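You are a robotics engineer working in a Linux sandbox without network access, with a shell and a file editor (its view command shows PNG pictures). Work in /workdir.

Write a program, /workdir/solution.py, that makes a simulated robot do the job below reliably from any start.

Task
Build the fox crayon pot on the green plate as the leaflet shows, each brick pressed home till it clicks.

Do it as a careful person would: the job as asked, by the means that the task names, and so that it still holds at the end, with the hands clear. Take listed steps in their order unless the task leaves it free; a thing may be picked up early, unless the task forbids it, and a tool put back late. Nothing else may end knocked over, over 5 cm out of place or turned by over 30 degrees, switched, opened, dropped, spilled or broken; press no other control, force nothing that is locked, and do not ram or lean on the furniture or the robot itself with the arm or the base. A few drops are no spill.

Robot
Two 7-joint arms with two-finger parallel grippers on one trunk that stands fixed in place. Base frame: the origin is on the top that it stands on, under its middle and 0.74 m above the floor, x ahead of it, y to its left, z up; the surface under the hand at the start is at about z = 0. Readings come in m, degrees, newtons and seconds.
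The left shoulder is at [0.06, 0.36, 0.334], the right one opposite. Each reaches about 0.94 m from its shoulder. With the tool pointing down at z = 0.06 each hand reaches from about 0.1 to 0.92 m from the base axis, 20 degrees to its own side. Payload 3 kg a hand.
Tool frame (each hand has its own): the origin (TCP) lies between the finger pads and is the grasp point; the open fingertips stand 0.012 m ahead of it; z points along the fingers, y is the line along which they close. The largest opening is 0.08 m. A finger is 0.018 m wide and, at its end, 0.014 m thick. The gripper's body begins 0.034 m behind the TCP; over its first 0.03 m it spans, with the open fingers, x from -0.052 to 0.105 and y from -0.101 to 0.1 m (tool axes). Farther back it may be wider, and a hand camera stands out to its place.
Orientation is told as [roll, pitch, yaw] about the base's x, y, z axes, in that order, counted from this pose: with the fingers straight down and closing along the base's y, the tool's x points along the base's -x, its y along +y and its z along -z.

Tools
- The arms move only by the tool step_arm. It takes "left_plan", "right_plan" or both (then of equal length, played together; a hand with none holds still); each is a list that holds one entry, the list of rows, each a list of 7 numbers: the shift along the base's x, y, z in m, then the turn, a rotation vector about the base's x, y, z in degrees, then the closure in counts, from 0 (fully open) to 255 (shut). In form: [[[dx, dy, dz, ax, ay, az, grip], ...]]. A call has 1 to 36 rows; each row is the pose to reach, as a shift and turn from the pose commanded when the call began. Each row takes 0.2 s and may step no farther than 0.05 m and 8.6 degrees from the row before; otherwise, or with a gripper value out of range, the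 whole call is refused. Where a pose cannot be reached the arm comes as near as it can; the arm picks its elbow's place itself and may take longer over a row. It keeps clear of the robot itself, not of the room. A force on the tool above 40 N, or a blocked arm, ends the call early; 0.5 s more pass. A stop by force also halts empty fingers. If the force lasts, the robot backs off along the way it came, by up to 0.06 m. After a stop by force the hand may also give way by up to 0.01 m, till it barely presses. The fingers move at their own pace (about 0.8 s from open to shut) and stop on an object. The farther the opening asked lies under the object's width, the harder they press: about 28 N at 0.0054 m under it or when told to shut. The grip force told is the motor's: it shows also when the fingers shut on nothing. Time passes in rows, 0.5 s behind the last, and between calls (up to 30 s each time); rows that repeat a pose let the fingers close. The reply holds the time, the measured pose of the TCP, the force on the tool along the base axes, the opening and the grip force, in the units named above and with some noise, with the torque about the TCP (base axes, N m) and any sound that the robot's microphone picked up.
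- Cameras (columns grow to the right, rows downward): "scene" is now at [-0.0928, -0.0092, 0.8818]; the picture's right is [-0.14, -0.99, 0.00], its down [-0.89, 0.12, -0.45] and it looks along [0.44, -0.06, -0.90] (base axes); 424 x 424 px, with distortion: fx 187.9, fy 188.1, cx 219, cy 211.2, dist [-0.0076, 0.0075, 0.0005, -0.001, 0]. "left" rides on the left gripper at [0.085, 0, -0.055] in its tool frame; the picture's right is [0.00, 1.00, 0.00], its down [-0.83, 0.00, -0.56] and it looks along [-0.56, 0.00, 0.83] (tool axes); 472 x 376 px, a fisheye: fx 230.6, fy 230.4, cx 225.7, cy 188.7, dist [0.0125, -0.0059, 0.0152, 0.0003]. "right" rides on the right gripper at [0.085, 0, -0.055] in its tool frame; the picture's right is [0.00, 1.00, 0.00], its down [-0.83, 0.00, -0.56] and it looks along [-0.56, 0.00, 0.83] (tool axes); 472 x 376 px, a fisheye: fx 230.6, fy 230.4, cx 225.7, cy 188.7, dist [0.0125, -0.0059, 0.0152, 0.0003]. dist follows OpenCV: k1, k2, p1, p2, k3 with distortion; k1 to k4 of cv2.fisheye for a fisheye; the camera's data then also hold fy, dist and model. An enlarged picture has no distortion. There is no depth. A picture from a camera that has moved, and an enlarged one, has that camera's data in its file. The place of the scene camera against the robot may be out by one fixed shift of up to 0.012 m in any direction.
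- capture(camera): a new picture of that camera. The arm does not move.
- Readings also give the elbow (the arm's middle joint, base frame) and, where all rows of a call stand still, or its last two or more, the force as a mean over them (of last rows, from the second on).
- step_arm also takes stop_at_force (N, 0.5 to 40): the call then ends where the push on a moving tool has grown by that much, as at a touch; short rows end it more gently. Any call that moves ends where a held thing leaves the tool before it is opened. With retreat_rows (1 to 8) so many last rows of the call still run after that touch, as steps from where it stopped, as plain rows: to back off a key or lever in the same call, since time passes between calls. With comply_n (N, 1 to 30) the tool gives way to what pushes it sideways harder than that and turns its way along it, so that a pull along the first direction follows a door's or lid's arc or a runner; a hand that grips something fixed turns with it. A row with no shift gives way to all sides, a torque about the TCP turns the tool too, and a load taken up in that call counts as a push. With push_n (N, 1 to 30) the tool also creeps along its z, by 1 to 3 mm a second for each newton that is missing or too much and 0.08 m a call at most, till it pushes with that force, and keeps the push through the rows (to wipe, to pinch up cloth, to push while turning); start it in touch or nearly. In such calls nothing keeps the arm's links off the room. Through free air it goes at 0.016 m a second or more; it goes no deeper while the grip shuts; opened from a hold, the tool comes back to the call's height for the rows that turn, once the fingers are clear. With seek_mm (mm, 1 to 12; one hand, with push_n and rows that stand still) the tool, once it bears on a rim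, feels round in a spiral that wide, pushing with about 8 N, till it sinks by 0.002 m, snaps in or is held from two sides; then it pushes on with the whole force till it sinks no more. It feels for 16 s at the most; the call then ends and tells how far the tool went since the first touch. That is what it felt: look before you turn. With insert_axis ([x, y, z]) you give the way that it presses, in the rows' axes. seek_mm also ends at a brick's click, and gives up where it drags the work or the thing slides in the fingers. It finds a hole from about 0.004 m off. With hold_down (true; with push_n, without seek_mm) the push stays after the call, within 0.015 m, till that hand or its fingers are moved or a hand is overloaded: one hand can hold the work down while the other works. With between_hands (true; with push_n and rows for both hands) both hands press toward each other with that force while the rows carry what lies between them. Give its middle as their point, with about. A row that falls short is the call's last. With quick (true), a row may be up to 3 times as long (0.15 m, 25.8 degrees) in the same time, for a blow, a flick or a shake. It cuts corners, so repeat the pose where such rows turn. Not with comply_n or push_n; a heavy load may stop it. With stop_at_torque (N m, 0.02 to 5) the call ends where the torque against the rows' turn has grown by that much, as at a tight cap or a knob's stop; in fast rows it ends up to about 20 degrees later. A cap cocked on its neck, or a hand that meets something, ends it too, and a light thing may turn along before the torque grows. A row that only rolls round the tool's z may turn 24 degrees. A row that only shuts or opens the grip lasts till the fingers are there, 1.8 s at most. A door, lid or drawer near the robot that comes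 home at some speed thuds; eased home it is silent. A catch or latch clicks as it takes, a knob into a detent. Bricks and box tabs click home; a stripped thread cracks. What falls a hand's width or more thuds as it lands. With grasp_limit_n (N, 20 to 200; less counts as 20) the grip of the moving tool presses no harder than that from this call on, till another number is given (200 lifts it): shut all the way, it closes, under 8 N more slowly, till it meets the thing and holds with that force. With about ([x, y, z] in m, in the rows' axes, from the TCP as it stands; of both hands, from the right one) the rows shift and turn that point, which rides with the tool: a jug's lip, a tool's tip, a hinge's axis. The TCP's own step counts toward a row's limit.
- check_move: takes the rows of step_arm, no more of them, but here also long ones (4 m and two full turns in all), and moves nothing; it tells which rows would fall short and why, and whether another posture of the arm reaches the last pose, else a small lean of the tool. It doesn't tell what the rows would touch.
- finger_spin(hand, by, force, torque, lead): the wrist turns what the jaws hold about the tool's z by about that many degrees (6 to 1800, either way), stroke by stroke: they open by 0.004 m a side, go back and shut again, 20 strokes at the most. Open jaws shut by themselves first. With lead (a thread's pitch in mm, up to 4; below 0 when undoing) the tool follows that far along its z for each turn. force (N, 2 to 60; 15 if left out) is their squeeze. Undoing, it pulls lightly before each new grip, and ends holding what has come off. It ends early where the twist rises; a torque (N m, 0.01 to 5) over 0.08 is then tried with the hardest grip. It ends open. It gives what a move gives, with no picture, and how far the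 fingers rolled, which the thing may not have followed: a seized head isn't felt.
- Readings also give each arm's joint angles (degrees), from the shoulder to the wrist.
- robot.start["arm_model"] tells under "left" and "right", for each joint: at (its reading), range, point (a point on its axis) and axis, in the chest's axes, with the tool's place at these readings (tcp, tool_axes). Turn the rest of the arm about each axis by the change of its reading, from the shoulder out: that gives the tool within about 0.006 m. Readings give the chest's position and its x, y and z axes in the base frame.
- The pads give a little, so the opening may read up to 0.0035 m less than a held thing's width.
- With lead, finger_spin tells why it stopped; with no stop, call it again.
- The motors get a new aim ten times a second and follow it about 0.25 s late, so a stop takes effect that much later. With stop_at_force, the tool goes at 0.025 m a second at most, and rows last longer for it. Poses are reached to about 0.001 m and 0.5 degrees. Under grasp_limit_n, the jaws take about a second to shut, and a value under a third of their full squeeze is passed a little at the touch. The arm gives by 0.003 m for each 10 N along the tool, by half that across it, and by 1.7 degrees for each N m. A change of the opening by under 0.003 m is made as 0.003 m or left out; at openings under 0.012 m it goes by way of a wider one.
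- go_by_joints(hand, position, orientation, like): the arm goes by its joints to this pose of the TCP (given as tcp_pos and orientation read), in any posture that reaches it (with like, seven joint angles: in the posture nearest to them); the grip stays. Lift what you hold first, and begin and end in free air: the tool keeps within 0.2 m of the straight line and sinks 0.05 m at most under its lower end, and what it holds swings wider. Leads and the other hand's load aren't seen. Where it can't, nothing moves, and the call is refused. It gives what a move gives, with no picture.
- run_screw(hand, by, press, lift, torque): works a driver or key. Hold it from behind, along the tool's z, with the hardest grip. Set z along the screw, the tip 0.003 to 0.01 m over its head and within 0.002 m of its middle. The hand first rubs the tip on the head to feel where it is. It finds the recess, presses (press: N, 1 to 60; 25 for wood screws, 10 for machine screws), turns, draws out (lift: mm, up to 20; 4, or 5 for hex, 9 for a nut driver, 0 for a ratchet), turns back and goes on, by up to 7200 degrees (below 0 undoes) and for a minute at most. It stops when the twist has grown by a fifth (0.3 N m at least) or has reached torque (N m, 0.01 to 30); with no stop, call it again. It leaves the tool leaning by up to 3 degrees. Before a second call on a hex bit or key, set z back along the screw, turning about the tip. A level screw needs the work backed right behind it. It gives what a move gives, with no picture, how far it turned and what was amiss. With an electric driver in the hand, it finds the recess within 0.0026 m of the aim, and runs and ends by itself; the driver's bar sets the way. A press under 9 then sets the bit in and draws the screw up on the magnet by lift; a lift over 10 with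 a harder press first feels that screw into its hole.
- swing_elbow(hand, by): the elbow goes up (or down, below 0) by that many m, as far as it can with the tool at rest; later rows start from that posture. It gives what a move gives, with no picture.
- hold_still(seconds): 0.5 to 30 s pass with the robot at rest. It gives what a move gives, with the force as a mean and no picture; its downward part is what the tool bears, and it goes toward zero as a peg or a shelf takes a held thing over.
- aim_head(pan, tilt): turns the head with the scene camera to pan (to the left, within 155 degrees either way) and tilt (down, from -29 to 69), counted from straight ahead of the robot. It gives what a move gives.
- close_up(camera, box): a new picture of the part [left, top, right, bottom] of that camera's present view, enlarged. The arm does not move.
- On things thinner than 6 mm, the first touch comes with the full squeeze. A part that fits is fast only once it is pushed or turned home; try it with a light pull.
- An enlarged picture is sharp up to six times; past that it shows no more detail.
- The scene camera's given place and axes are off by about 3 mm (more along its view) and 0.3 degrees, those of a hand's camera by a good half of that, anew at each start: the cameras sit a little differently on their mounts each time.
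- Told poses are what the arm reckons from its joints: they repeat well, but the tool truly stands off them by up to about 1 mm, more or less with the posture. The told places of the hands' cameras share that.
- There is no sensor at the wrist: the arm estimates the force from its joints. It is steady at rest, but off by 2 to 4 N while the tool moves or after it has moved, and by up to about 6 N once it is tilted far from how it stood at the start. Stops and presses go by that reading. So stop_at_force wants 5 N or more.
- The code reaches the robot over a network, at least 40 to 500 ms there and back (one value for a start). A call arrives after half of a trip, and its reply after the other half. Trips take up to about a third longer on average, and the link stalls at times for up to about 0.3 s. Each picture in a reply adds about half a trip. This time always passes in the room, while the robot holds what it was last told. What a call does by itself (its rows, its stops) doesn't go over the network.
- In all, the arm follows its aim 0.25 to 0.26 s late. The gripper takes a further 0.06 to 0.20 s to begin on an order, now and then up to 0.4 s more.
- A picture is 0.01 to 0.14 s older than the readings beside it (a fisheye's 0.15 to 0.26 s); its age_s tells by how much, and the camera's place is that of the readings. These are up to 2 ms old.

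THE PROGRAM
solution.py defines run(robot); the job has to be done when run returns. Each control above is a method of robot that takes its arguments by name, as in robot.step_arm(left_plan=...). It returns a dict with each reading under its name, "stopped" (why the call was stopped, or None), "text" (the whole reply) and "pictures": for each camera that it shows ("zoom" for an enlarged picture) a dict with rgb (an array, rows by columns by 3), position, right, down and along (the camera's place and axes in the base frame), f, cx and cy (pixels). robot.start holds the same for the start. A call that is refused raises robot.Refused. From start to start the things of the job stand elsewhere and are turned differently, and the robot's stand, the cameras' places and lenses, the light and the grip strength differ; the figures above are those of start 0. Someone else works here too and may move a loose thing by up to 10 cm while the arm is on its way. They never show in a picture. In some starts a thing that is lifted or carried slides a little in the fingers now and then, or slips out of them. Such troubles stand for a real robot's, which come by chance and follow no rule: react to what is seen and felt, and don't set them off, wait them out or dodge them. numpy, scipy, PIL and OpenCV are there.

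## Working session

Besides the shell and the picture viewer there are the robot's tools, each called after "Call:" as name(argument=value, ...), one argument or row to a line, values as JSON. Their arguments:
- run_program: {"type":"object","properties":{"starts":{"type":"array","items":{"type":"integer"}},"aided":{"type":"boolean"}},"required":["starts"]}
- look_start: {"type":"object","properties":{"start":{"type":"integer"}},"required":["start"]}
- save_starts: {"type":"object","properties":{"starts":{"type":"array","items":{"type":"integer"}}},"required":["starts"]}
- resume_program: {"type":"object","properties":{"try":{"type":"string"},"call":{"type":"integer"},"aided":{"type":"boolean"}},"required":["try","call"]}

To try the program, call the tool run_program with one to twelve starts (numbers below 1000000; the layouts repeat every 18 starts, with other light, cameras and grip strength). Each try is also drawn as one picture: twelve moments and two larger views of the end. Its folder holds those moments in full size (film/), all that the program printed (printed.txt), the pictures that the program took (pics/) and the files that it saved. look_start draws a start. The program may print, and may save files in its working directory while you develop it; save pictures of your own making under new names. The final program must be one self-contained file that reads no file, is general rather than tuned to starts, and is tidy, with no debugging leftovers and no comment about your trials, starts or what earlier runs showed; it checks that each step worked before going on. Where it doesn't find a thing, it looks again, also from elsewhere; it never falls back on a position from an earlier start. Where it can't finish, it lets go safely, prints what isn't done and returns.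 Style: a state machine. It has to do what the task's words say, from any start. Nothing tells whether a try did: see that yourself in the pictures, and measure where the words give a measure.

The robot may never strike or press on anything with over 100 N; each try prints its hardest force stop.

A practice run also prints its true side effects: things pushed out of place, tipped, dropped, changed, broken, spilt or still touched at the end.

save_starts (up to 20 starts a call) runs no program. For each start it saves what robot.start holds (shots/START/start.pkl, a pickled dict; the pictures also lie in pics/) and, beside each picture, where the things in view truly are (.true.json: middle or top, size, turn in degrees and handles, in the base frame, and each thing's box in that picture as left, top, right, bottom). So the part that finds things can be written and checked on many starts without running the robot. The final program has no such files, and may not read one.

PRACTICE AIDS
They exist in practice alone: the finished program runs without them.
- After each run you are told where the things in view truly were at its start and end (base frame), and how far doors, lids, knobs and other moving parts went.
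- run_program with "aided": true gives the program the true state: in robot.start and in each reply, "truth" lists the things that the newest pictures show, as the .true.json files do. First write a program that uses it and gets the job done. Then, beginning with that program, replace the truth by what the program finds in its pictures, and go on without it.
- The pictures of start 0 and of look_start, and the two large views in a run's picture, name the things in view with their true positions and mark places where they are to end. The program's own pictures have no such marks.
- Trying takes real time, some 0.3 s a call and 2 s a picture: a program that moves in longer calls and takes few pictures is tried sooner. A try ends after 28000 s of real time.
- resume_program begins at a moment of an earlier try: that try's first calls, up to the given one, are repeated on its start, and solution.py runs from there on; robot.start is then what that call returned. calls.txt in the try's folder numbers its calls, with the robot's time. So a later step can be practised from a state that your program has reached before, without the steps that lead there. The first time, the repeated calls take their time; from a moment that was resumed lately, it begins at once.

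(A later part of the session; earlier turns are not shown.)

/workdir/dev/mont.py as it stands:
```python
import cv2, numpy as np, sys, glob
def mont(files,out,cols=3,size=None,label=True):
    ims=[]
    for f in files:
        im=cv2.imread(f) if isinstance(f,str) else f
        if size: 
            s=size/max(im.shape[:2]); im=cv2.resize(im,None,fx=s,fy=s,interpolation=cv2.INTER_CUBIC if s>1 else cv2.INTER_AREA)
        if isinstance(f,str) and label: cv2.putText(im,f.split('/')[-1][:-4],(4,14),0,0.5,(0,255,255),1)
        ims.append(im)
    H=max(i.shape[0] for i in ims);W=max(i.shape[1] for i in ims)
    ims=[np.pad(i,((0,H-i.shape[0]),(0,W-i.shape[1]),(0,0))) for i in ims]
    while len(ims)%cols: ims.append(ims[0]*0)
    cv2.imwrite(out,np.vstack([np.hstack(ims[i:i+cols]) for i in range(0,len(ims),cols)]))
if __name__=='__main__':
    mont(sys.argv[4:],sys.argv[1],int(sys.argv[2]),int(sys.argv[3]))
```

Call:
run_program(
  starts=[0,1,2,3,4,5,6,7],
)

```text
start 0: the program ran to its end; ended at 25 s after 30 calls; force stops 0; side effects: none; picture: runs/005_start0/film.png
truly, at the start (base frame, m): green base plate middle [0.398, -0.04, 0.005], turned -22.0 degrees; white two-by-four brick middle [0.319, -0.213, 0.018], turned 89.0 degrees; white two-by-two brick middle [0.454, -0.401, 0.018], turned -50.0 degrees; white two-by-two brick middle [0.176, -0.168, 0.012], turned -101.0 degrees; orange two-by-two brick middle [0.371, -0.302, 0.018], turned -151.0 degrees; orange two-by-four brick middle [0.461, -0.258, 0.018], turned 88.0 degrees; orange two-by-four brick middle [0.305, 0.172, 0.018], turned 92.0 degrees; orange two-by-four brick middle [0.242, -0.423, 0.018], turned 109.0 degrees; orange two-by-four brick middle [0.24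, 0.287, 0.018], turned 13.0 degrees; orange two-by-four brick middle [0.222, 0.209, 0.018], turned -43.0 degrees; orange two-by-four brick middle [0.263, -0.329, 0.018], turned -27.0 degrees; black round brick middle [0.378, 0.343, 0.018], turned -86.0 degrees; orange two-by-two brick middle [0.45, 0.173, 0.018], turned -34.0 degrees; orange two-by-four brick middle [0.381, 0.117, 0.018], turned -8.0 degrees; orange two-by-four brick middle [0.38, 0.203, 0.018], turned 93.0 degrees; orange two-by-two brick middle [0.346, -0.428, 0.018], turned 178.0 degrees
truly, at the end (base frame, m): green base plate middle [0.398, -0.04, 0.005], turned -22.0 degrees; white two-by-four brick middle [0.319, -0.213, 0.018], turned 89.0 degrees; white two-by-two brick middle [0.454, -0.401, 0.018], turned -50.0 degrees; white two-by-two brick middle [0.176, -0.168, 0.012], turned -101.0 degrees; orange two-by-two brick middle [0.371, -0.302, 0.018], turned -151.0 degrees; orange two-by-four brick middle [0.461, -0.258, 0.018], turned 88.0 degrees; orange two-by-four brick middle [0.305, 0.172, 0.018], turned 92.0 degrees; orange two-by-four brick middle [0.242, -0.423, 0.018], turned 109.0 degrees; orange two-by-four brick middle [0.24, 0.287, 0.018], turned 13.0 degrees; orange two-by-four brick middle [0.222, 0.209, 0.018], turned -43.0 degrees; orange two-by-four brick middle [0.263, -0.329, 0.018], turned -27.0 degrees; black round brick middle [0.378, 0.343, 0.018], turned -86.0 degrees; orange two-by-two brick middle [0.45, 0.173, 0.018], turned -34.0 degrees; orange two-by-four brick middle [0.381, 0.117, 0.018], turned -8.0 degrees; orange two-by-four brick middle [0.38, 0.203, 0.018], turned 93.0 degrees; orange two-by-two brick middle [0.346, -0.428, 0.018], turned 178.0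 degrees
1.1s t 1.3 [0.4683, 0.1288, 0.3301] [0.0, -0.1, 0.1] F [1.4, -1.1, -0.7] T [-0.05, 0.11, -0.01] w 0.08 0.0 stop None [] {}
1.8s t 3.9 [0.3591, 0.4194, 0.2997] [0.0, 10.1, -0.1] F [1.7, -0.4, 0.8] T [0.12, 0.16, 0.04] w 0.08 0.1 stop None [] {}
0.6s t 4.7 [0.4719, -0.2378, 0.3297] [0.0, 0.0, 0.0] F [-1.0, 0.7, -0.6] T [-0.17, -0.28, -0.14] w 0.08 0.0 stop None [] {}
1.4s t 6.7 [0.3596, -0.4196, 0.3001] [0.3, 9.8, 0.1] F [-0.4, -0.7, -1.4] T [0.05, -0.16, -0.17] w 0.08 0.1 stop None [] {}
1.0s t 7.7 [0.3597, 0.4202, 0.2997] [-0.3, 10.1, -0.2] F [1.0, -3.3, -1.7] T [0.36, 0.09, 0.04] w 0.08 0.1 stop None [] {}
2.38 times; it has an f, cx and cy of its own (472, 472, 3)
2.88 times; it has an f, cx and cy of its own (472, 472, 3)
1.4s t 10.1 [0.3603, 0.2401, 0.3005] [-0.1, 10.1, 0.4] F [0.9, 0.4, -0.7] T [-0.02, 0.11, 0.02] w 0.08 0.1 stop None [] {}
2.38 times; it has an f, cx and cy of its own (472, 472, 3)
2.88 times; it has an f, cx and cy of its own (472, 472, 3)
1.4s t 12.4 [0.36, 0.0599, 0.2999] [0.1, 9.7, -0.1] F [2.0, 0.0, -1.3] T [-0.06, 0.28, 0.16] w 0.08 0.0 stop None [] {}
2.38 times; it has an f, cx and cy of its own (472, 472, 3)
2.88 times; it has an f, cx and cy of its own (472, 472, 3)
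2.1s t 15.7 [0.3599, 0.4198, 0.2997] [0.2, 10.1, -0.1] F [1.4, -0.9, -0.6] T [-0.01, 0.18, -0.02] w 0.08 0.0 stop None [] {}
0.8s t 16.8 [0.3599, -0.4203, 0.3002] [-0.3, 9.9, 0.0] F [0.8, -1.4, -1.2] T [0.24, -0.02, -0.05] w 0.08 0.1 stop None [] {}
2.38 times; it has an f, cx and cy of its own (472, 472, 3)
2.88 times; it has an f, cx and cy of its own (472, 472, 3)
1.3s t 19.1 [0.3595, -0.2402, 0.2999] [0.0, 10.2, 0.0] F [0.8, 0.8, -1.4] T [-0.07, -0.03, -0.17] w 0.08 0.0 stop None [] {}
2.38 times; it has an f, cx and cy of its own (472, 472, 3)
2.88 times; it has an f, cx and cy of its own (472, 472, 3)
1.4s t 21.5 [0.3603, -0.06, 0.3002] [0.0, 10.3, 0.0] F [0.1, -1.1, -0.5] T [0.16, -0.15, -0.17] w 0.08 0.0 stop None [] {}
2.38 times; it has an f, cx and cy of its own (472, 472, 3)
2.88 times; it has an f, cx and cy of its own (472, 472, 3)
2.2s t 24.9 [0.3594, -0.4198, 0.2999] [0.0, 9.7, 0.0] F [-1.2, 0.9, -1.5] T [-0.06, -0.21, -0.06] w 0.08 0.1 stop None [] {}

start 1: the program ran to its end; ended at 28 s after 30 calls; force stops 0; side effects: none; picture: runs/005_start1/film.png
truly, at the start (base frame, m): green base plate middle [0.278, 0.03, 0.005], turned 120.0 degrees; white two-by-four brick middle [0.353, -0.171, 0.018], turned 63.0 degrees; white two-by-two brick middle [0.472, -0.199, 0.018], turned -114.0 degrees; white two-by-two brick middle [0.169, -0.236, 0.012], turned -150.0 degrees; orange two-by-two brick middle [0.46, -0.362, 0.018], turned -63.0 degrees; orange two-by-four brick middle [0.443, -0.13, 0.018], turned 133.0 degrees; orange two-by-four brick middle [0.295, 0.185, 0.018], turned 103.0 degrees; orange two-by-four brick middle [0.348, -0.28, 0.018], turned 116.0 degrees; orange two-by-four brick middle [0.453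, 0.221, 0.018], turned -84.0 degrees; orange two-by-four brick middle [0.224, 0.212, 0.018], turned 173.0 degrees; orange two-by-four brick middle [0.471, -0.277, 0.018], turned -92.0 degrees; black round brick middle [0.468, 0.348, 0.018], turned -161.0 degrees; orange two-by-two brick middle [0.287, 0.354, 0.018], turned -114.0 degrees; orange two-by-four brick middle [0.262, 0.416, 0.018], turned -174.0 degrees; orange two-by-four brick middle [0.373, 0.259, 0.018], turned 90.0 degrees; orange two-by-two brick middle [0.261, -0.363, 0.018], turned 15.0 degrees
truly, at the end (base frame, m): green base plate middle [0.278, 0.03, 0.005], turned 120.0 degrees; white two-by-four brick middle [0.353, -0.171, 0.018], turned 63.0 degrees; white two-by-two brick middle [0.472, -0.199, 0.018], turned -114.0 degrees; white two-by-two brick middle [0.169, -0.236, 0.012], turned -150.0 degrees; orange two-by-two brick middle [0.46, -0.362, 0.018], turned -63.0 degrees; orange two-by-four brick middle [0.443, -0.13, 0.018], turned 133.0 degrees; orange two-by-four brick middle [0.295, 0.185, 0.018], turned 103.0 degrees; orange two-by-four brick middle [0.348, -0.28, 0.018], turned 116.0 degrees; orange two-by-four brick middle [0.453, 0.221, 0.018], turned -84.0 degrees; orange two-by-four brick middle [0.224, 0.212, 0.018], turned 173.0 degrees; orange two-by-four brick middle [0.471, -0.277, 0.018], turned -92.0 degrees; black round brick middle [0.468, 0.348, 0.018], turned -161.0 degrees; orange two-by-two brick middle [0.287, 0.354, 0.018], turned -114.0 degrees; orange two-by-four brick middle [0.262, 0.416, 0.018], turned -174.0 degrees; orange two-by-four brick middle [0.373, 0.259, 0.018], turned 90.0 degrees; orange two-by-two brick middle [0.261, -0.363, 0.018], turned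 15.0 degrees
0.8s t 1.0 [0.4986, 0.2469, 0.3303] [0.0, -0.1, 0.1] F [-2.0, -1.2, -0.4] T [0.16, -0.18, -0.2] w 0.08 0.0 stop None [] {}
1.3s t 2.9 [0.3599, 0.4198, 0.2999] [-0.3, 9.9, 0.1] F [-2.5, -1.9, -1.1] T [0.33, -0.26, -0.01] w 0.08 0.0 stop None [] {}
0.9s t 4.2 [0.5992, -0.2308, 0.3303] [0.0, 0.0, 0.0] F [-1.0, -2.4, -1.0] T [0.29, -0.34, 0.21] w 0.08 0.2 stop None [] {}
2.1s t 7.3 [0.3604, -0.4192, 0.3001] [-0.1, 10.1, 0.1] F [0.2, -2.2, 0.5] T [0.36, -0.04, 0.0] w 0.08 0.0 stop None [] {}
1.0s t 8.4 [0.361, 0.4206, 0.2998] [-0.1, 10.1, -0.4] F [-2.8, -2.4, -1.3] T [0.41, -0.26, 0.0] w 0.08 0.2 stop None [] {}
2.38 times; it has an f, cx and cy of its own (472, 472, 3)
2.88 times; it has an f, cx and cy of its own (472, 472, 3)
1.4s t 11.1 [0.359, 0.2397, 0.2997] [0.2, 10.1, 0.3] F [0.5, 0.3, -2.3] T [0.03, 0.2, 0.01] w 0.08 0.1 stop None [] {}
2.38 times; it has an f, cx and cy of its own (472, 472, 3)
2.88 times; it has an f, cx and cy of its own (472, 472, 3)
1.5s t 13.8 [0.3606, 0.0599, 0.3004] [-0.1, 9.8, -0.2] F [-0.9, 1.9, -0.9] T [-0.1, -0.02, 0.01] w 0.08 0.0 stop None [] {}
2.38 times; it has an f, cx and cy of its own (472, 472, 3)
2.88 times; it has an f, cx and cy of its own (472, 472, 3)
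2.2s t 17.5 [0.359, 0.4198, 0.3002] [0.0, 10.1, 0.2] F [-1.1, 0.2, -4.3] T [0.09, -0.03, 0.02] w 0.08 0.0 stop None [] {}
1.2s t 19.4 [0.3586, -0.4201, 0.3001] [-0.1, 10.1, 0.1] F [1.2, -2.5, 0.2] T [0.29, 0.06, -0.01] w 0.08 0.1 stop None [] {}
2.38 times; it has an f, cx and cy of its own (472, 472, 3)
2.88 times; it has an f, cx and cy of its own (472, 472, 3)
1.5s t 22.3 [0.3595, -0.2396, 0.2998] [0.2, 9.9, 0.1] F [-1.9, -1.0, -1.0] T [0.09, -0.41, 0.1] w 0.08 0.0 stop None [] {}
2.38 times; it has an f, cx and cy of its own (472, 472, 3)
2.88 times; it has an f, cx and cy of its own (472, 472, 3)
1.5s t 25.0 [0.3609, -0.0607, 0.2995] [-0.1, 9.9, -0.5] F [-1.3, -1.5, -0.7] T [0.08, -0.29, 0.17] w 0.08 0.0 stop None [] {}
2.38 times; it has an f, cx and cy of its own (472, 472, 3)
2.88 times; it has an f, cx and cy of its own (472, 472, 3)
2.0s t 28.4 [0.3587, -0.42, 0.2999] [0.2, 10.1, 0.1] F [-1.0, -1.8, 0.6] T [0.14, -0.1, 0.02] w 0.08 0.1 stop None [] {}

start 2: the program ran to its end; ended at 28 s after 30 calls; force stops 0; side effects: none; picture: runs/005_start2/film.png
truly, at the start (base frame, m): green base plate middle [0.37, 0.087, 0.005], turned -92.0 degrees; white two-by-four brick middle [0.46, -0.097, 0.018], turned -102.0 degrees; white two-by-two brick middle [0.319, -0.31, 0.018], turned -136.0 degrees; white two-by-two brick middle [0.266, -0.033, 0.015], turned -17.0 degrees; orange two-by-two brick middle [0.389, -0.086, 0.018], turned -24.0 degrees; orange two-by-four brick middle [0.455, -0.189, 0.018], turned -69.0 degrees; orange two-by-four brick middle [0.318, 0.274, 0.018], turned -91.0 degrees; orange two-by-four brick middle [0.378, -0.175, 0.018], turned -88.0 degrees; orange two-by-four brick middle [0.235, 0.336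, 0.018], turned 45.0 degrees; orange two-by-four brick middle [0.246, 0.258, 0.018], turned -164.0 degrees; orange two-by-four brick middle [0.316, -0.17, 0.018], turned -67.0 degrees; black round brick middle [0.439, 0.26, 0.018], turned 33.0 degrees; orange two-by-two brick middle [0.432, 0.325, 0.018], turned 36.0 degrees; orange two-by-four brick middle [0.304, 0.378, 0.018], turned 87.0 degrees; orange two-by-four brick middle [0.38, 0.302, 0.018], turned 93.0 degrees; orange two-by-two brick middle [0.227, -0.235, 0.018], turned 81.0 degrees
truly, at the end (base frame, m): green base plate middle [0.37, 0.087, 0.005], turned -92.0 degrees; white two-by-four brick middle [0.46, -0.097, 0.018], turned -102.0 degrees; white two-by-two brick middle [0.319, -0.31, 0.018], turned -136.0 degrees; white two-by-two brick middle [0.266, -0.033, 0.015], turned -17.0 degrees; orange two-by-two brick middle [0.389, -0.086, 0.018], turned -24.0 degrees; orange two-by-four brick middle [0.455, -0.189, 0.018], turned -69.0 degrees; orange two-by-four brick middle [0.318, 0.274, 0.018], turned -91.0 degrees; orange two-by-four brick middle [0.378, -0.175, 0.018], turned -88.0 degrees; orange two-by-four brick middle [0.235, 0.336, 0.018], turned 45.0 degrees; orange two-by-four brick middle [0.246, 0.258, 0.018], turned -164.0 degrees; orange two-by-four brick middle [0.316, -0.17, 0.018], turned -67.0 degrees; black round brick middle [0.439, 0.26, 0.018], turned 33.0 degrees; orange two-by-two brick middle [0.432, 0.325, 0.018], turned 36.0 degrees; orange two-by-four brick middle [0.304, 0.378, 0.018], turned 87.0 degrees; orange two-by-four brick middle [0.38, 0.302, 0.018], turned 93.0 degrees; orange two-by-two brick middle [0.227, -0.235, 0.018], turned 81.0 degrees
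0.8s t 1.0 [0.532, 0.2754, 0.3303] [0.0, -0.1, 0.0] F [1.4, 0.6, 0.2] T [0.01, 0.27, -0.08] w 0.0801 0.3 stop None [] {}
1.4s t 2.9 [0.3601, 0.4194, 0.2997] [-0.1, 10.0, -0.1] F [0.2, -1.1, 0.8] T [0.09, 0.14, -0.08] w 0.0801 0.1 stop None [] {}
0.7s t 4.0 [0.5355, -0.2313, 0.33] [0.0, 0.1, 0.0] F [0.7, -0.4, 0.5] T [-0.05, 0.05, -0.13] w 0.0801 0.0 stop None [] {}
1.8s t 6.9 [0.361, -0.4195, 0.3005] [0.2, 9.7, -0.2] F [0.5, -0.6, 0.1] T [0.04, 0.02, -0.04] w 0.0801 0.1 stop None [] {}
1.0s t 8.0 [0.3596, 0.4204, 0.3] [0.1, 10.1, -0.1] F [0.0, -1.9, 0.8] T [0.26, 0.26, -0.07] w 0.0801 0.1 stop None [] {}
2.38 times; it has an f, cx and cy of its own (472, 472, 3)
2.88 times; it has an f, cx and cy of its own (472, 472, 3)
1.4s t 10.7 [0.36, 0.2402, 0.2995] [-0.1, 9.9, 0.4] F [-0.1, 0.1, 0.4] T [-0.16, 0.18, -0.01] w 0.0801 0.1 stop None [] {}
2.38 times; it has an f, cx and cy of its own (472, 472, 3)
2.88 times; it has an f, cx and cy of its own (472, 472, 3)
1.6s t 13.5 [0.3604, 0.0598, 0.3003] [-0.1, 10.0, -0.1] F [-0.2, -0.7, 0.7] T [0.0, 0.1, 0.05] w 0.0801 0.0 stop None [] {}
2.38 times; it has an f, cx and cy of its own (472, 472, 3)
2.88 times; it has an f, cx and cy of its own (472, 472, 3)
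2.3s t 17.1 [0.3597, 0.4201, 0.3004] [-0.5, 9.9, -0.1] F [1.0, -0.7, 0.9] T [0.16, 0.07, 0.05] w 0.0801 0.0 stop None [] {}
1.4s t 18.9 [0.3593, -0.4201, 0.2994] [0.0, 10.2, 0.3] F [0.6, 0.7, 0.6] T [0.02, -0.03, 0.01] w 0.0801 0.0 stop None [] {}
2.38 times; it has an f, cx and cy of its own (472, 472, 3)
2.88 times; it has an f, cx and cy of its own (472, 472, 3)
1.5s t 21.7 [0.3603, -0.2399, 0.2999] [-0.2, 10.2, 0.2] F [0.8, 1.0, 0.2] T [-0.15, 0.03, 0.0] w 0.0801 0.0 stop None [] {}
2.38 times; it has an f, cx and cy of its own (472, 472, 3)
2.88 times; it has an f, cx and cy of its own (472, 472, 3)
1.5s t 24.5 [0.3595, -0.0603, 0.2999] [0.1, 9.9, -0.3] F [1.2, -1.1, 0.8] T [0.0, -0.07, -0.01] w 0.0801 0.0 stop None [] {}
2.38 times; it has an f, cx and cy of its own (472, 472, 3)
2.88 times; it has an f, cx and cy of its own (472, 472, 3)
2.1s t 28.1 [0.3599, -0.4193, 0.2999] [-0.3, 10.0, 0.2] F [0.6, 0.7, 2.4] T [-0.1, -0.03, -0.05] w 0.0801 0.1 stop None [] {}

start 3: the program ran to its end; ended at 26 s after 30 calls; force stops 0; side effects: none; picture: runs/005_start3/film.png
truly, at the start (base frame, m): green base plate middle [0.34, 0.167, 0.005], turned -87.0 degrees; white two-by-four brick middle [0.424, 0.014, 0.018], turned -116.0 degrees; white two-by-two brick middle [0.322, -0.001, 0.018], turned 128.0 degrees; white two-by-two brick middle [0.16, -0.022, 0.012], turned -151.0 degrees; orange two-by-two brick middle [0.318, -0.095, 0.018], turned 159.0 degrees; orange two-by-four brick middle [0.446, -0.181, 0.018], turned -31.0 degrees; orange two-by-four brick middle [0.309, 0.445, 0.018], turned 87.0 degrees; orange two-by-four brick middle [0.353, -0.161, 0.018], turned 147.0 degrees; orange two-by-four brick middle [0.205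, 0.559, 0.016], turned -55.0 degrees; orange two-by-four brick middle [0.229, 0.372, 0.018], turned 5.0 degrees; orange two-by-four brick middle [0.471, -0.111, 0.018], turned 174.0 degrees; black round brick middle [0.382, 0.564, 0.018], turned 141.0 degrees; orange two-by-two brick middle [0.434, 0.325, 0.018], turned 81.0 degrees; orange two-by-four brick middle [0.329, 0.541, 0.018], turned 87.0 degrees; orange two-by-four brick middle [0.368, 0.363, 0.018], turned -104.0 degrees; orange two-by-two brick middle [0.219, -0.229, 0.018], turned -85.0 degrees
truly, at the end (base frame, m): green base plate middle [0.34, 0.167, 0.005], turned -87.0 degrees; white two-by-four brick middle [0.424, 0.014, 0.018], turned -116.0 degrees; white two-by-two brick middle [0.322, -0.001, 0.018], turned 128.0 degrees; white two-by-two brick middle [0.16, -0.022, 0.012], turned -151.0 degrees; orange two-by-two brick middle [0.318, -0.095, 0.018], turned 159.0 degrees; orange two-by-four brick middle [0.446, -0.181, 0.018], turned -31.0 degrees; orange two-by-four brick middle [0.309, 0.445, 0.018], turned 87.0 degrees; orange two-by-four brick middle [0.353, -0.161, 0.018], turned 147.0 degrees; orange two-by-four brick middle [0.205, 0.559, 0.016], turned -55.0 degrees; orange two-by-four brick middle [0.229, 0.372, 0.018], turned 5.0 degrees; orange two-by-four brick middle [0.471, -0.111, 0.018], turned 174.0 degrees; black round brick middle [0.382, 0.564, 0.018], turned 141.0 degrees; orange two-by-two brick middle [0.434, 0.325, 0.018], turned 81.0 degrees; orange two-by-four brick middle [0.329, 0.541, 0.018], turned 87.0 degrees; orange two-by-four brick middle [0.368, 0.363, 0.018], turned -104.0 degrees; orange two-by-two brick middle [0.219, -0.229, 0.018], turned -85.0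 degrees
0.7s t 0.8 [0.4617, 0.4878, 0.3297] [-0.1, 0.1, -0.1] F [-2.6, 0.4, 0.8] T [-0.11, -0.23, -0.04] w 0.0799 0.0 stop None [] {}
1.0s t 2.2 [0.3599, 0.4193, 0.3004] [0.2, 9.7, 0.1] F [0.1, 0.5, 1.9] T [-0.1, -0.01, 0.01] w 0.0799 0.0 stop None [] {}
0.8s t 3.3 [0.5558, 0.0343, 0.3301] [0.0, 0.0, 0.0] F [0.7, -0.4, -1.7] T [0.07, 0.09, 0.21] w 0.0799 0.0 stop None [] {}
2.4s t 6.6 [0.3602, -0.4204, 0.3002] [0.1, 9.8, 0.1] F [1.2, -1.0, -0.2] T [0.17, 0.14, 0.31] w 0.0799 0.0 stop None [] {}
1.0s t 7.6 [0.3598, 0.4194, 0.3001] [-0.3, 10.1, 0.0] F [-0.3, 0.1, 0.6] T [0.03, 0.0, -0.01] w 0.0799 0.0 stop None [] {}
2.38 times; it has an f, cx and cy of its own (472, 472, 3)
2.88 times; it has an f, cx and cy of its own (472, 472, 3)
1.5s t 10.1 [0.3599, 0.2401, 0.3] [0.2, 10.2, 0.0] F [-0.2, 1.7, 2.7] T [-0.29, 0.01, 0.17] w 0.0799 0.0 stop None [] {}
2.38 times; it has an f, cx and cy of its own (472, 472, 3)
2.88 times; it has an f, cx and cy of its own (472, 472, 3)
1.5s t 12.6 [0.3602, 0.0597, 0.3] [0.2, 9.9, 0.1] F [0.4, 1.1, -0.1] T [-0.22, 0.12, 0.08] w 0.0799 0.0 stop None [] {}
2.38 times; it has an f, cx and cy of its own (472, 472, 3)
2.88 times; it has an f, cx and cy of its own (472, 472, 3)
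2.1s t 16.1 [0.3594, 0.4211, 0.2995] [-0.1, 9.8, -0.1] F [-0.1, 0.6, -0.7] T [-0.01, -0.02, 0.1] w 0.0799 0.0 stop None [] {}
0.8s t 17.1 [0.3605, -0.4202, 0.3002] [0.2, 10.3, 0.1] F [0.6, -1.0, 1.1] T [0.1, 0.06, 0.24] w 0.0799 0.0 stop None [] {}
2.38 times; it has an f, cx and cy of its own (472, 472, 3)
2.88 times; it has an f, cx and cy of its own (472, 472, 3)
1.7s t 19.6 [0.3592, -0.2394, 0.2995] [-0.2, 10.0, -0.1] F [1.7, -2.2, -1.6] T [0.32, -0.03, 0.29] w 0.0799 0.0 stop None [] {}
2.38 times; it has an f, cx and cy of its own (472, 472, 3)
2.88 times; it has an f, cx and cy of its own (472, 472, 3)
1.5s t 22.1 [0.3597, -0.0594, 0.3002] [-0.2, 9.9, -0.1] F [-0.1, -1.3, -0.7] T [0.22, -0.3, 0.23] w 0.0799 0.1 stop None [] {}
2.38 times; it has an f, cx and cy of its own (472, 472, 3)
2.88 times; it has an f, cx and cy of its own (472, 472, 3)
2.6s t 26.2 [0.3609, -0.4202, 0.2998] [0.3, 9.9, 0.1] F [1.1, -1.4, -1.1] T [0.26, 0.25, 0.32] w 0.0799 0.0 stop None [] {}

start 4: the program ran to its end; ended at 26 s after 30 calls; force stops 0; side effects: none; picture: runs/005_start4/film.png
truly, at the start (base frame, m): green base plate middle [0.39, -0.009, 0.005], turned 179.0 degrees; white two-by-four brick middle [0.317, -0.215, 0.018], turned 90.0 degrees; white two-by-two brick middle [0.411, -0.225, 0.018], turned 88.0 degrees; white two-by-two brick middle [0.241, -0.133, 0.015], turned 12.0 degrees; orange two-by-two brick middle [0.407, -0.172, 0.018], turned 152.0 degrees; orange two-by-four brick middle [0.345, -0.39, 0.018], turned -155.0 degrees; orange two-by-four brick middle [0.472, 0.239, 0.018], turned -128.0 degrees; orange two-by-four brick middle [0.448, -0.314, 0.018], turned 167.0 degrees; orange two-by-four brick middle [0.256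, 0.265, 0.018], turned 92.0 degrees; orange two-by-four brick middle [0.239, 0.164, 0.018], turned -119.0 degrees; orange two-by-four brick middle [0.318, -0.31, 0.018], turned -89.0 degrees; black round brick middle [0.311, 0.125, 0.018], turned 136.0 degrees; orange two-by-two brick middle [0.327, 0.197, 0.018], turned -15.0 degrees; orange two-by-four brick middle [0.315, 0.33, 0.018], turned -88.0 degrees; orange two-by-four brick middle [0.394, 0.115, 0.018], turned -65.0 degrees; orange two-by-two brick middle [0.43, -0.395, 0.018], turned -84.0 degrees
truly, at the end (base frame, m): green base plate middle [0.39, -0.009, 0.005], turned 179.0 degrees; white two-by-four brick middle [0.317, -0.215, 0.018], turned 90.0 degrees; white two-by-two brick middle [0.411, -0.225, 0.018], turned 88.0 degrees; white two-by-two brick middle [0.241, -0.133, 0.015], turned 12.0 degrees; orange two-by-two brick middle [0.407, -0.172, 0.018], turned 152.0 degrees; orange two-by-four brick middle [0.345, -0.39, 0.018], turned -155.0 degrees; orange two-by-four brick middle [0.472, 0.239, 0.018], turned -128.0 degrees; orange two-by-four brick middle [0.448, -0.314, 0.018], turned 167.0 degrees; orange two-by-four brick middle [0.256, 0.265, 0.018], turned 92.0 degrees; orange two-by-four brick middle [0.239, 0.164, 0.018], turned -119.0 degrees; orange two-by-four brick middle [0.318, -0.31, 0.018], turned -89.0 degrees; black round brick middle [0.311, 0.125, 0.018], turned 136.0 degrees; orange two-by-two brick middle [0.327, 0.197, 0.018], turned -15.0 degrees; orange two-by-four brick middle [0.315, 0.33, 0.018], turned -88.0 degrees; orange two-by-four brick middle [0.394, 0.115, 0.018], turned -65.0 degrees; orange two-by-two brick middle [0.43, -0.395, 0.018], turned -84.0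 degrees
0.6s t 0.8 [0.6708, 0.162, 0.33] [0.0, 0.0, 0.1] F [-1.6, -0.4, 0.6] T [0.01, -0.16, -0.02] w 0.0802 0.1 stop None [] {}
2.4s t 4.3 [0.3607, 0.4206, 0.3011] [0.1, 9.8, 0.2] F [-0.7, 0.4, 2.8] T [0.0, -0.2, -0.03] w 0.0802 0.0 stop None [] {}
0.8s t 5.3 [0.5164, -0.2835, 0.3305] [-0.2, -0.1, 0.1] F [0.9, 0.5, -0.2] T [0.1, 0.07, 0.04] w 0.0802 0.0 stop None [] {}
2.0s t 7.8 [0.3604, -0.4191, 0.2998] [0.1, 9.9, -0.2] F [0.4, 3.6, 1.0] T [-0.33, 0.05, 0.06] w 0.0802 0.0 stop None [] {}
1.3s t 9.7 [0.3596, 0.4203, 0.2996] [0.0, 10.3, -0.3] F [-1.7, -0.7, 0.3] T [0.03, -0.23, -0.08] w 0.0802 0.0 stop None [] {}
2.38 times; it has an f, cx and cy of its own (472, 472, 3)
2.88 times; it has an f, cx and cy of its own (472, 472, 3)
1.3s t 11.8 [0.3592, 0.24, 0.2996] [0.0, 9.7, 0.2] F [0.1, -1.3, -0.4] T [0.08, 0.06, -0.07] w 0.0802 0.0 stop None [] {}
2.38 times; it has an f, cx and cy of its own (472, 472, 3)
2.88 times; it has an f, cx and cy of its own (472, 472, 3)
1.3s t 14.0 [0.3601, 0.0597, 0.2999] [0.0, 10.1, -0.1] F [-0.4, -0.2, 2.2] T [-0.05, -0.12, -0.08] w 0.0802 0.1 stop None [] {}
2.38 times; it has an f, cx and cy of its own (472, 472, 3)
2.88 times; it has an f, cx and cy of its own (472, 472, 3)
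2.5s t 17.7 [0.361, 0.4199, 0.2999] [-0.1, 10.1, -0.1] F [-1.2, -1.3, 1.1] T [0.02, -0.1, -0.15] w 0.0802 0.0 stop None [] {}
0.9s t 18.7 [0.3604, -0.4201, 0.2996] [0.1, 9.9, 0.2] F [0.9, 2.4, 0.8] T [-0.25, 0.08, -0.01] w 0.0802 0.1 stop None [] {}
2.38 times; it has an f, cx and cy of its own (472, 472, 3)
2.88 times; it has an f, cx and cy of its own (472, 472, 3)
1.4s t 21.0 [0.3597, -0.2398, 0.2997] [0.0, 10.3, 0.2] F [0.4, 0.6, 1.3] T [0.01, 0.11, -0.07] w 0.0802 0.0 stop None [] {}
2.38 times; it has an f, cx and cy of its own (472, 472, 3)
2.88 times; it has an f, cx and cy of its own (472, 472, 3)
1.5s t 23.4 [0.3602, -0.06, 0.3008] [-0.2, 9.8, 0.1] F [1.6, -0.1, 0.7] T [0.06, 0.21, 0.0] w 0.0802 0.1 stop None [] {}
2.38 times; it has an f, cx and cy of its own (472, 472, 3)
2.88 times; it has an f, cx and cy of its own (472, 472, 3)
2.1s t 26.3 [0.3597, -0.4208, 0.2992] [0.3, 10.2, -0.2] F [0.1, 2.2, 2.3] T [-0.22, -0.01, 0.04] w 0.0802 0.0 stop None [] {}

start 5: the program ran to its end; ended at 30 s after 30 calls; force stops 0; side effects: none; picture: runs/005_start5/film.png
truly, at the start (base frame, m): green base plate middle [0.358, -0.061, 0.005], turned -153.0 degrees; white two-by-four brick middle [0.334, -0.38, 0.018], turned -52.0 degrees; white two-by-two brick middle [0.41, -0.423, 0.018], turned -108.0 degrees; white two-by-two brick middle [0.106, -0.216, 0.012], turned 92.0 degrees; orange two-by-two brick middle [0.355, -0.222, 0.018], turned -89.0 degrees; orange two-by-four brick middle [0.214, -0.408, 0.018], turned 6.0 degrees; orange two-by-four brick middle [0.472, 0.275, 0.018], turned -82.0 degrees; orange two-by-four brick middle [0.354, -0.3, 0.018], turned -89.0 degrees; orange two-by-four brick middle [0.293, 0.224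, 0.018], turned 64.0 degrees; orange two-by-four brick middle [0.21, 0.162, 0.017], turned 115.0 degrees; orange two-by-four brick middle [0.432, -0.313, 0.018], turned -112.0 degrees; black round brick middle [0.416, 0.312, 0.018], turned -160.0 degrees; orange two-by-two brick middle [0.438, 0.193, 0.018], turned 105.0 degrees; orange two-by-four brick middle [0.316, 0.33, 0.018], turned -88.0 degrees; orange two-by-four brick middle [0.306, 0.131, 0.018], turned 86.0 degrees; orange two-by-two brick middle [0.25, -0.346, 0.018], turned 66.0 degrees
truly, at the end (base frame, m): green base plate middle [0.358, -0.061, 0.005], turned -153.0 degrees; white two-by-four brick middle [0.334, -0.38, 0.018], turned -52.0 degrees; white two-by-two brick middle [0.41, -0.423, 0.018], turned -108.0 degrees; white two-by-two brick middle [0.106, -0.216, 0.012], turned 92.0 degrees; orange two-by-two brick middle [0.355, -0.222, 0.018], turned -89.0 degrees; orange two-by-four brick middle [0.214, -0.408, 0.018], turned 6.0 degrees; orange two-by-four brick middle [0.472, 0.275, 0.018], turned -82.0 degrees; orange two-by-four brick middle [0.354, -0.3, 0.018], turned -89.0 degrees; orange two-by-four brick middle [0.293, 0.224, 0.018], turned 64.0 degrees; orange two-by-four brick middle [0.21, 0.162, 0.017], turned 115.0 degrees; orange two-by-four brick middle [0.432, -0.313, 0.018], turned -112.0 degrees; black round brick middle [0.416, 0.312, 0.018], turned -160.0 degrees; orange two-by-two brick middle [0.438, 0.193, 0.018], turned 105.0 degrees; orange two-by-four brick middle [0.316, 0.33, 0.018], turned -88.0 degrees; orange two-by-four brick middle [0.306, 0.131, 0.018], turned 86.0 degrees; orange two-by-two brick middle [0.25, -0.346, 0.018], turned 66.0 degrees
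0.8s t 1.1 [0.546, 0.1206, 0.33] [0.0, 0.0, 0.0] F [0.0, 0.6, -0.4] T [-0.03, -0.09, 0.0] w 0.08 0.1 stop None [] {}
2.0s t 3.8 [0.3606, 0.4199, 0.2993] [-0.3, 10.0, -0.1] F [-0.3, 1.5, 0.1] T [-0.2, -0.18, 0.12] w 0.08 0.0 stop None [] {}
0.8s t 4.9 [0.6031, -0.3509, 0.33] [-0.1, -0.1, 0.0] F [-0.1, 0.4, -0.7] T [-0.04, 0.09, -0.12] w 0.08 0.0 stop None [] {}
1.7s t 7.2 [0.3601, -0.4197, 0.2994] [0.1, 10.0, 0.1] F [-0.6, 0.7, -0.3] T [-0.17, 0.01, -0.07] w 0.08 0.0 stop None [] {}
1.1s t 8.4 [0.3595, 0.4199, 0.3003] [-0.1, 10.0, -0.1] F [-1.0, 0.5, -0.2] T [-0.16, -0.24, -0.01] w 0.08 0.0 stop None [] {}
2.38 times; it has an f, cx and cy of its own (472, 472, 3)
2.88 times; it has an f, cx and cy of its own (472, 472, 3)
1.5s t 11.5 [0.3598, 0.2397, 0.3005] [0.1, 10.0, 0.0] F [-2.7, 0.7, 1.1] T [-0.09, -0.36, 0.02] w 0.08 0.2 stop None [] {}
2.38 times; it has an f, cx and cy of its own (472, 472, 3)
2.88 times; it has an f, cx and cy of its own (472, 472, 3)
1.5s t 14.6 [0.3602, 0.06, 0.2996] [0.1, 10.1, 0.0] F [-0.4, 0.9, 0.0] T [-0.17, -0.12, 0.05] w 0.08 0.0 stop None [] {}
2.38 times; it has an f, cx and cy of its own (472, 472, 3)
2.88 times; it has an f, cx and cy of its own (472, 472, 3)
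2.1s t 18.5 [0.3592, 0.4205, 0.2999] [-0.1, 10.1, 0.0] F [-0.7, 0.7, -0.9] T [-0.04, -0.07, 0.0] w 0.08 0.2 stop None [] {}
1.0s t 19.7 [0.3601, -0.42, 0.3002] [0.1, 10.0, 0.1] F [-0.9, 0.7, -1.7] T [-0.13, 0.0, -0.02] w 0.08 0.0 stop None [] {}
2.38 times; it has an f, cx and cy of its own (472, 472, 3)
2.88 times; it has an f, cx and cy of its own (472, 472, 3)
1.4s t 22.8 [0.3597, -0.2401, 0.3] [-0.2, 10.0, 0.0] F [0.1, 1.0, -0.6] T [-0.11, 0.08, 0.01] w 0.08 0.0 stop None [] {}
2.38 times; it has an f, cx and cy of its own (472, 472, 3)
2.88 times; it has an f, cx and cy of its own (472, 472, 3)
1.7s t 25.9 [0.3604, -0.0593, 0.3] [0.0, 10.1, -0.1] F [-0.9, -0.1, -1.1] T [-0.04, 0.03, -0.06] w 0.08 0.0 stop None [] {}
2.38 times; it has an f, cx and cy of its own (472, 472, 3)
2.88 times; it has an f, cx and cy of its own (472, 472, 3)
2.3s t 29.9 [0.3599, -0.421, 0.2997] [0.1, 10.1, -0.1] F [-0.2, 1.1, -0.5] T [-0.13, 0.15, -0.06] w 0.08 0.1 stop None [] {}

start 6: the program ran to its end; ended at 36 s after 30 calls; force stops 0; side effects: none; picture: runs/005_start6/film.png
truly, at the start (base frame, m): green base plate middle [0.358, 0.159, 0.005], turned 151.0 degrees; white two-by-four brick middle [0.319, -0.013, 0.018], turned 89.0 degrees; white two-by-two brick middle [0.471, -0.048, 0.018], turned 3.0 degrees; white two-by-two brick middle [0.157, 0.061, 0.012], turned 130.0 degrees; orange two-by-two brick middle [0.466, 0.003, 0.018], turned -179.0 degrees; orange two-by-four brick middle [0.422, -0.227, 0.018], turned 113.0 degrees; orange two-by-four brick middle [0.261, 0.329, 0.018], turned 176.0 degrees; orange two-by-four brick middle [0.378, -0.075, 0.018], turned -88.0 degrees; orange two-by-four brick middle [0.229, 0.482,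 0.018], turned 48.0 degrees; orange two-by-four brick middle [0.235, 0.394, 0.018], turned 146.0 degrees; orange two-by-four brick middle [0.369, -0.145, 0.018], turned 166.0 degrees; black round brick middle [0.379, 0.549, 0.018], turned -88.0 degrees; orange two-by-two brick middle [0.469, 0.32, 0.018], turned 159.0 degrees; orange two-by-four brick middle [0.316, 0.538, 0.018], turned -90.0 degrees; orange two-by-four brick middle [0.397, 0.363, 0.018], turned -27.0 degrees; orange two-by-two brick middle [0.219, -0.211, 0.018], turned 161.0 degrees
truly, at the end (base frame, m): green base plate middle [0.358, 0.159, 0.005], turned 151.0 degrees; white two-by-four brick middle [0.319, -0.013, 0.018], turned 89.0 degrees; white two-by-two brick middle [0.471, -0.048, 0.018], turned 3.0 degrees; white two-by-two brick middle [0.157, 0.061, 0.012], turned 130.0 degrees; orange two-by-two brick middle [0.466, 0.003, 0.018], turned -179.0 degrees; orange two-by-four brick middle [0.422, -0.227, 0.018], turned 113.0 degrees; orange two-by-four brick middle [0.261, 0.329, 0.018], turned 176.0 degrees; orange two-by-four brick middle [0.378, -0.075, 0.018], turned -88.0 degrees; orange two-by-four brick middle [0.229, 0.482, 0.018], turned 48.0 degrees; orange two-by-four brick middle [0.235, 0.394, 0.018], turned 146.0 degrees; orange two-by-four brick middle [0.369, -0.145, 0.018], turned 166.0 degrees; black round brick middle [0.379, 0.549, 0.018], turned -88.0 degrees; orange two-by-two brick middle [0.469, 0.32, 0.018], turned 159.0 degrees; orange two-by-four brick middle [0.316, 0.538, 0.018], turned -90.0 degrees; orange two-by-four brick middle [0.397, 0.363, 0.018], turned -27.0 degrees; orange two-by-two brick middle [0.219, -0.211, 0.018], turned 161.0 degrees
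0.7s t 0.9 [0.527, 0.4261, 0.33] [0.0, -0.1, 0.0] F [0.6, -0.3, 1.0] T [0.02, 0.03, -0.11] w 0.0801 0.1 stop None [] {}
1.5s t 2.9 [0.3596, 0.4205, 0.2995] [-0.2, 10.0, 0.0] F [1.4, 1.1, 0.4] T [0.23, 0.21, -0.06] w 0.0801 0.0 stop None [] {}
0.8s t 4.0 [0.6807, -0.0619, 0.33] [0.0, 0.0, 0.0] F [0.1, 1.3, 0.2] T [0.08, -0.24, 0.15] w 0.0801 0.0 stop None [] {}
2.8s t 8.2 [0.3606, -0.4198, 0.3] [0.0, 9.9, 0.0] F [0.8, 0.2, -1.2] T [-0.01, 0.06, 0.01] w 0.0801 0.0 stop None [] {}
1.1s t 9.4 [0.3603, 0.4201, 0.3007] [0.4, 10.1, 0.1] F [1.5, 0.2, -0.4] T [0.29, 0.19, -0.07] w 0.0801 0.0 stop None [] {}
2.38 times; it has an f, cx and cy of its own (472, 472, 3)
2.88 times; it has an f, cx and cy of its own (472, 472, 3)
1.7s t 13.2 [0.3596, 0.2395, 0.2997] [0.0, 10.1, 0.0] F [1.0, 1.1, 1.8] T [-0.08, 0.28, 0.01] w 0.0801 0.0 stop None [] {}
2.38 times; it has an f, cx and cy of its own (472, 472, 3)
2.88 times; it has an f, cx and cy of its own (472, 472, 3)
1.7s t 16.8 [0.3599, 0.0596, 0.2998] [-0.1, 9.6, 0.1] F [1.1, 0.9, 0.9] T [0.03, 0.45, -0.11] w 0.0801 0.0 stop None [] {}
2.38 times; it has an f, cx and cy of its own (472, 472, 3)
2.88 times; it has an f, cx and cy of its own (472, 472, 3)
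2.3s t 21.3 [0.3596, 0.4213, 0.2994] [-0.4, 10.1, -0.1] F [2.2, -1.0, 0.8] T [0.21, 0.05, -0.17] w 0.0801 0.1 stop None [] {}
1.7s t 23.3 [0.3595, -0.4198, 0.2998] [-0.1, 10.3, 0.0] F [0.0, 0.1, 0.0] T [0.08, -0.21, 0.0] w 0.0801 0.0 stop None [] {}
2.38 times; it has an f, cx and cy of its own (472, 472, 3)
2.88 times; it has an f, cx and cy of its own (472, 472, 3)
1.6s t 26.9 [0.3587, -0.2407, 0.2999] [0.1, 9.8, -0.1] F [-0.3, -0.5, -1.1] T [0.23, 0.01, 0.18] w 0.0801 0.0 stop None [] {}
2.38 times; it has an f, cx and cy of its own (472, 472, 3)
2.88 times; it has an f, cx and cy of its own (472, 472, 3)
1.7s t 30.7 [0.3606, -0.0594, 0.3] [0.1, 9.8, 0.0] F [0.0, 0.3, -0.5] T [-0.02, -0.03, 0.12] w 0.0801 0.0 stop None [] {}
2.38 times; it has an f, cx and cy of its own (472, 472, 3)
2.88 times; it has an f, cx and cy of its own (472, 472, 3)
2.6s t 35.3 [0.3602, -0.4204, 0.3003] [0.0, 10.3, -0.1] F [-0.8, 0.7, -0.7] T [0.04, -0.06, 0.16] w 0.0801 0.0 stop None [] {}

start 7: the program ran to its end; ended at 24 s after 30 calls; force stops 0; side effects: none; picture: runs/005_start7/film.png
truly, at the start (base frame, m): green base plate middle [0.362, 0.021, 0.005], turned 111.0 degrees; white two-by-four brick middle [0.319, -0.194, 0.018], turned 146.0 degrees; white two-by-two brick middle [0.307, -0.285, 0.018], turned 8.0 degrees; white two-by-two brick middle [0.174, -0.148, 0.012], turned 107.0 degrees; orange two-by-two brick middle [0.389, -0.146, 0.018], turned 85.0 degrees; orange two-by-four brick middle [0.438, -0.215, 0.018], turned 86.0 degrees; orange two-by-four brick middle [0.343, 0.277, 0.018], turned 125.0 degrees; orange two-by-four brick middle [0.453, -0.369, 0.018], turned -71.0 degrees; orange two-by-four brick middle [0.439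, 0.26, 0.018], turned -160.0 degrees; orange two-by-four brick middle [0.251, 0.303, 0.018], turned -114.0 degrees; orange two-by-four brick middle [0.378, -0.322, 0.018], turned -74.0 degrees; black round brick middle [0.394, 0.404, 0.018], turned 18.0 degrees; orange two-by-two brick middle [0.253, 0.216, 0.018], turned 15.0 degrees; orange two-by-four brick middle [0.319, 0.381, 0.018], turned -91.0 degrees; orange two-by-four brick middle [0.404, 0.164, 0.018], turned 110.0 degrees; orange two-by-two brick middle [0.218, -0.33, 0.018], turned 3.0 degrees
truly, at the end (base frame, m): green base plate middle [0.362, 0.021, 0.005], turned 111.0 degrees; white two-by-four brick middle [0.319, -0.194, 0.018], turned 146.0 degrees; white two-by-two brick middle [0.307, -0.285, 0.018], turned 8.0 degrees; white two-by-two brick middle [0.174, -0.148, 0.012], turned 107.0 degrees; orange two-by-two brick middle [0.389, -0.146, 0.018], turned 85.0 degrees; orange two-by-four brick middle [0.438, -0.215, 0.018], turned 86.0 degrees; orange two-by-four brick middle [0.343, 0.277, 0.018], turned 125.0 degrees; orange two-by-four brick middle [0.453, -0.369, 0.018], turned -71.0 degrees; orange two-by-four brick middle [0.439, 0.26, 0.018], turned -160.0 degrees; orange two-by-four brick middle [0.251, 0.303, 0.018], turned -114.0 degrees; orange two-by-four brick middle [0.378, -0.322, 0.018], turned -74.0 degrees; black round brick middle [0.394, 0.404, 0.018], turned 18.0 degrees; orange two-by-two brick middle [0.253, 0.216, 0.018], turned 15.0 degrees; orange two-by-four brick middle [0.319, 0.381, 0.018], turned -91.0 degrees; orange two-by-four brick middle [0.404, 0.164, 0.018], turned 110.0 degrees; orange two-by-two brick middle [0.218, -0.33, 0.018], turned 3.0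 degrees
1.0s t 1.3 [0.5843, 0.1784, 0.3299] [0.0, 0.1, 0.1] F [-0.2, 0.1, -1.3] T [0.01, 0.1, -0.07] w 0.08 0.1 stop None [] {}
1.8s t 3.8 [0.3598, 0.4202, 0.2997] [-0.1, 10.1, 0.0] F [0.4, -0.7, -0.6] T [0.2, 0.06, 0.06] w 0.08 0.2 stop None [] {}
0.8s t 5.0 [0.4779, -0.196, 0.3307] [0.0, -0.1, 0.1] F [-0.7, -0.7, -0.6] T [-0.17, 0.01, -0.1] w 0.08 0.1 stop None [] {}
1.7s t 7.0 [0.3594, -0.4203, 0.2994] [0.3, 10.0, 0.0] F [1.2, -0.2, -0.2] T [-0.04, 0.32, 0.02] w 0.08 0.1 stop None [] {}
0.7s t 8.0 [0.3597, 0.4201, 0.3008] [0.0, 10.2, 0.0] F [-0.2, -0.7, -0.9] T [0.02, 0.06, -0.13] w 0.08 0.0 stop None [] {}
2.38 times; it has an f, cx and cy of its own (472, 472, 3)
2.88 times; it has an f, cx and cy of its own (472, 472, 3)
1.4s t 10.2 [0.3601, 0.2395, 0.2995] [0.0, 9.7, 0.0] F [0.2, -0.3, -0.5] T [0.2, 0.03, -0.06] w 0.08 0.1 stop None [] {}
2.38 times; it has an f, cx and cy of its own (472, 472, 3)
2.88 times; it has an f, cx and cy of its own (472, 472, 3)
1.4s t 12.4 [0.3594, 0.0601, 0.3] [-0.1, 9.8, 0.0] F [1.1, 0.0, -0.7] T [0.14, 0.05, -0.01] w 0.08 0.1 stop None [] {}
2.38 times; it has an f, cx and cy of its own (472, 472, 3)
2.88 times; it has an f, cx and cy of its own (472, 472, 3)
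1.9s t 15.3 [0.3605, 0.4203, 0.2999] [-0.1, 9.9, 0.0] F [0.7, -2.1, -1.3] T [0.3, -0.05, -0.07] w 0.08 0.0 stop None [] {}
1.1s t 16.3 [0.3593, -0.4207, 0.3001] [0.1, 10.1, 0.0] F [1.7, -0.2, -0.3] T [-0.1, 0.25, -0.14] w 0.08 0.2 stop None [] {}
2.38 times; it has an f, cx and cy of its own (472, 472, 3)
2.88 times; it has an f, cx and cy of its own (472, 472, 3)
1.5s t 18.4 [0.3602, -0.2394, 0.3] [-0.3, 9.9, -0.1] F [-0.5, -1.1, 1.1] T [0.09, -0.32, -0.02] w 0.08 0.0 stop None [] {}
2.38 times; it has an f, cx and cy of its own (472, 472, 3)
2.88 times; it has an f, cx and cy of its own (472, 472, 3)
1.4s t 20.6 [0.3605, -0.0592, 0.3003] [-0.2, 10.0, -0.1] F [0.3, -1.5, 0.6] T [0.02, 0.02, 0.03] w 0.08 0.1 stop None [] {}
2.38 times; it has an f, cx and cy of its own (472, 472, 3)
2.88 times; it has an f, cx and cy of its own (472, 472, 3)
2.0s t 23.6 [0.3597, -0.4209, 0.2995] [0.6, 10.0, 0.2] F [0.5, -0.1, 2.5] T [-0.16, 0.15, 0.06] w 0.08 0.1 stop None [] {}
```

```bash
cd /workdir; ls runs/005_start0/pics/*.png | xargs -n1 basename | tr '\n' ' '; python3 dev/mont.py pics/m.png 4 472 $(for s in 0 3 5 6; do ls runs/005_start$s/pics/*{left,right}.png | grep -v 000_ | sed -n '1p;3p;4p;5p'; done)
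```

```text
000_left.png 000_right.png 000_scene.png 007_left.png 008_zoom.png 009_zoom.png 011_left.png 012_zoom.png 013_zoom.png 016_left.png 017_zoom.png 018_zoom.png 021_right.png 022_zoom.png 023_zoom.png 026_right.png 027_zoom.png 028_zoom.png 030_right.png 031_zoom.png 032_zoom.png 
```

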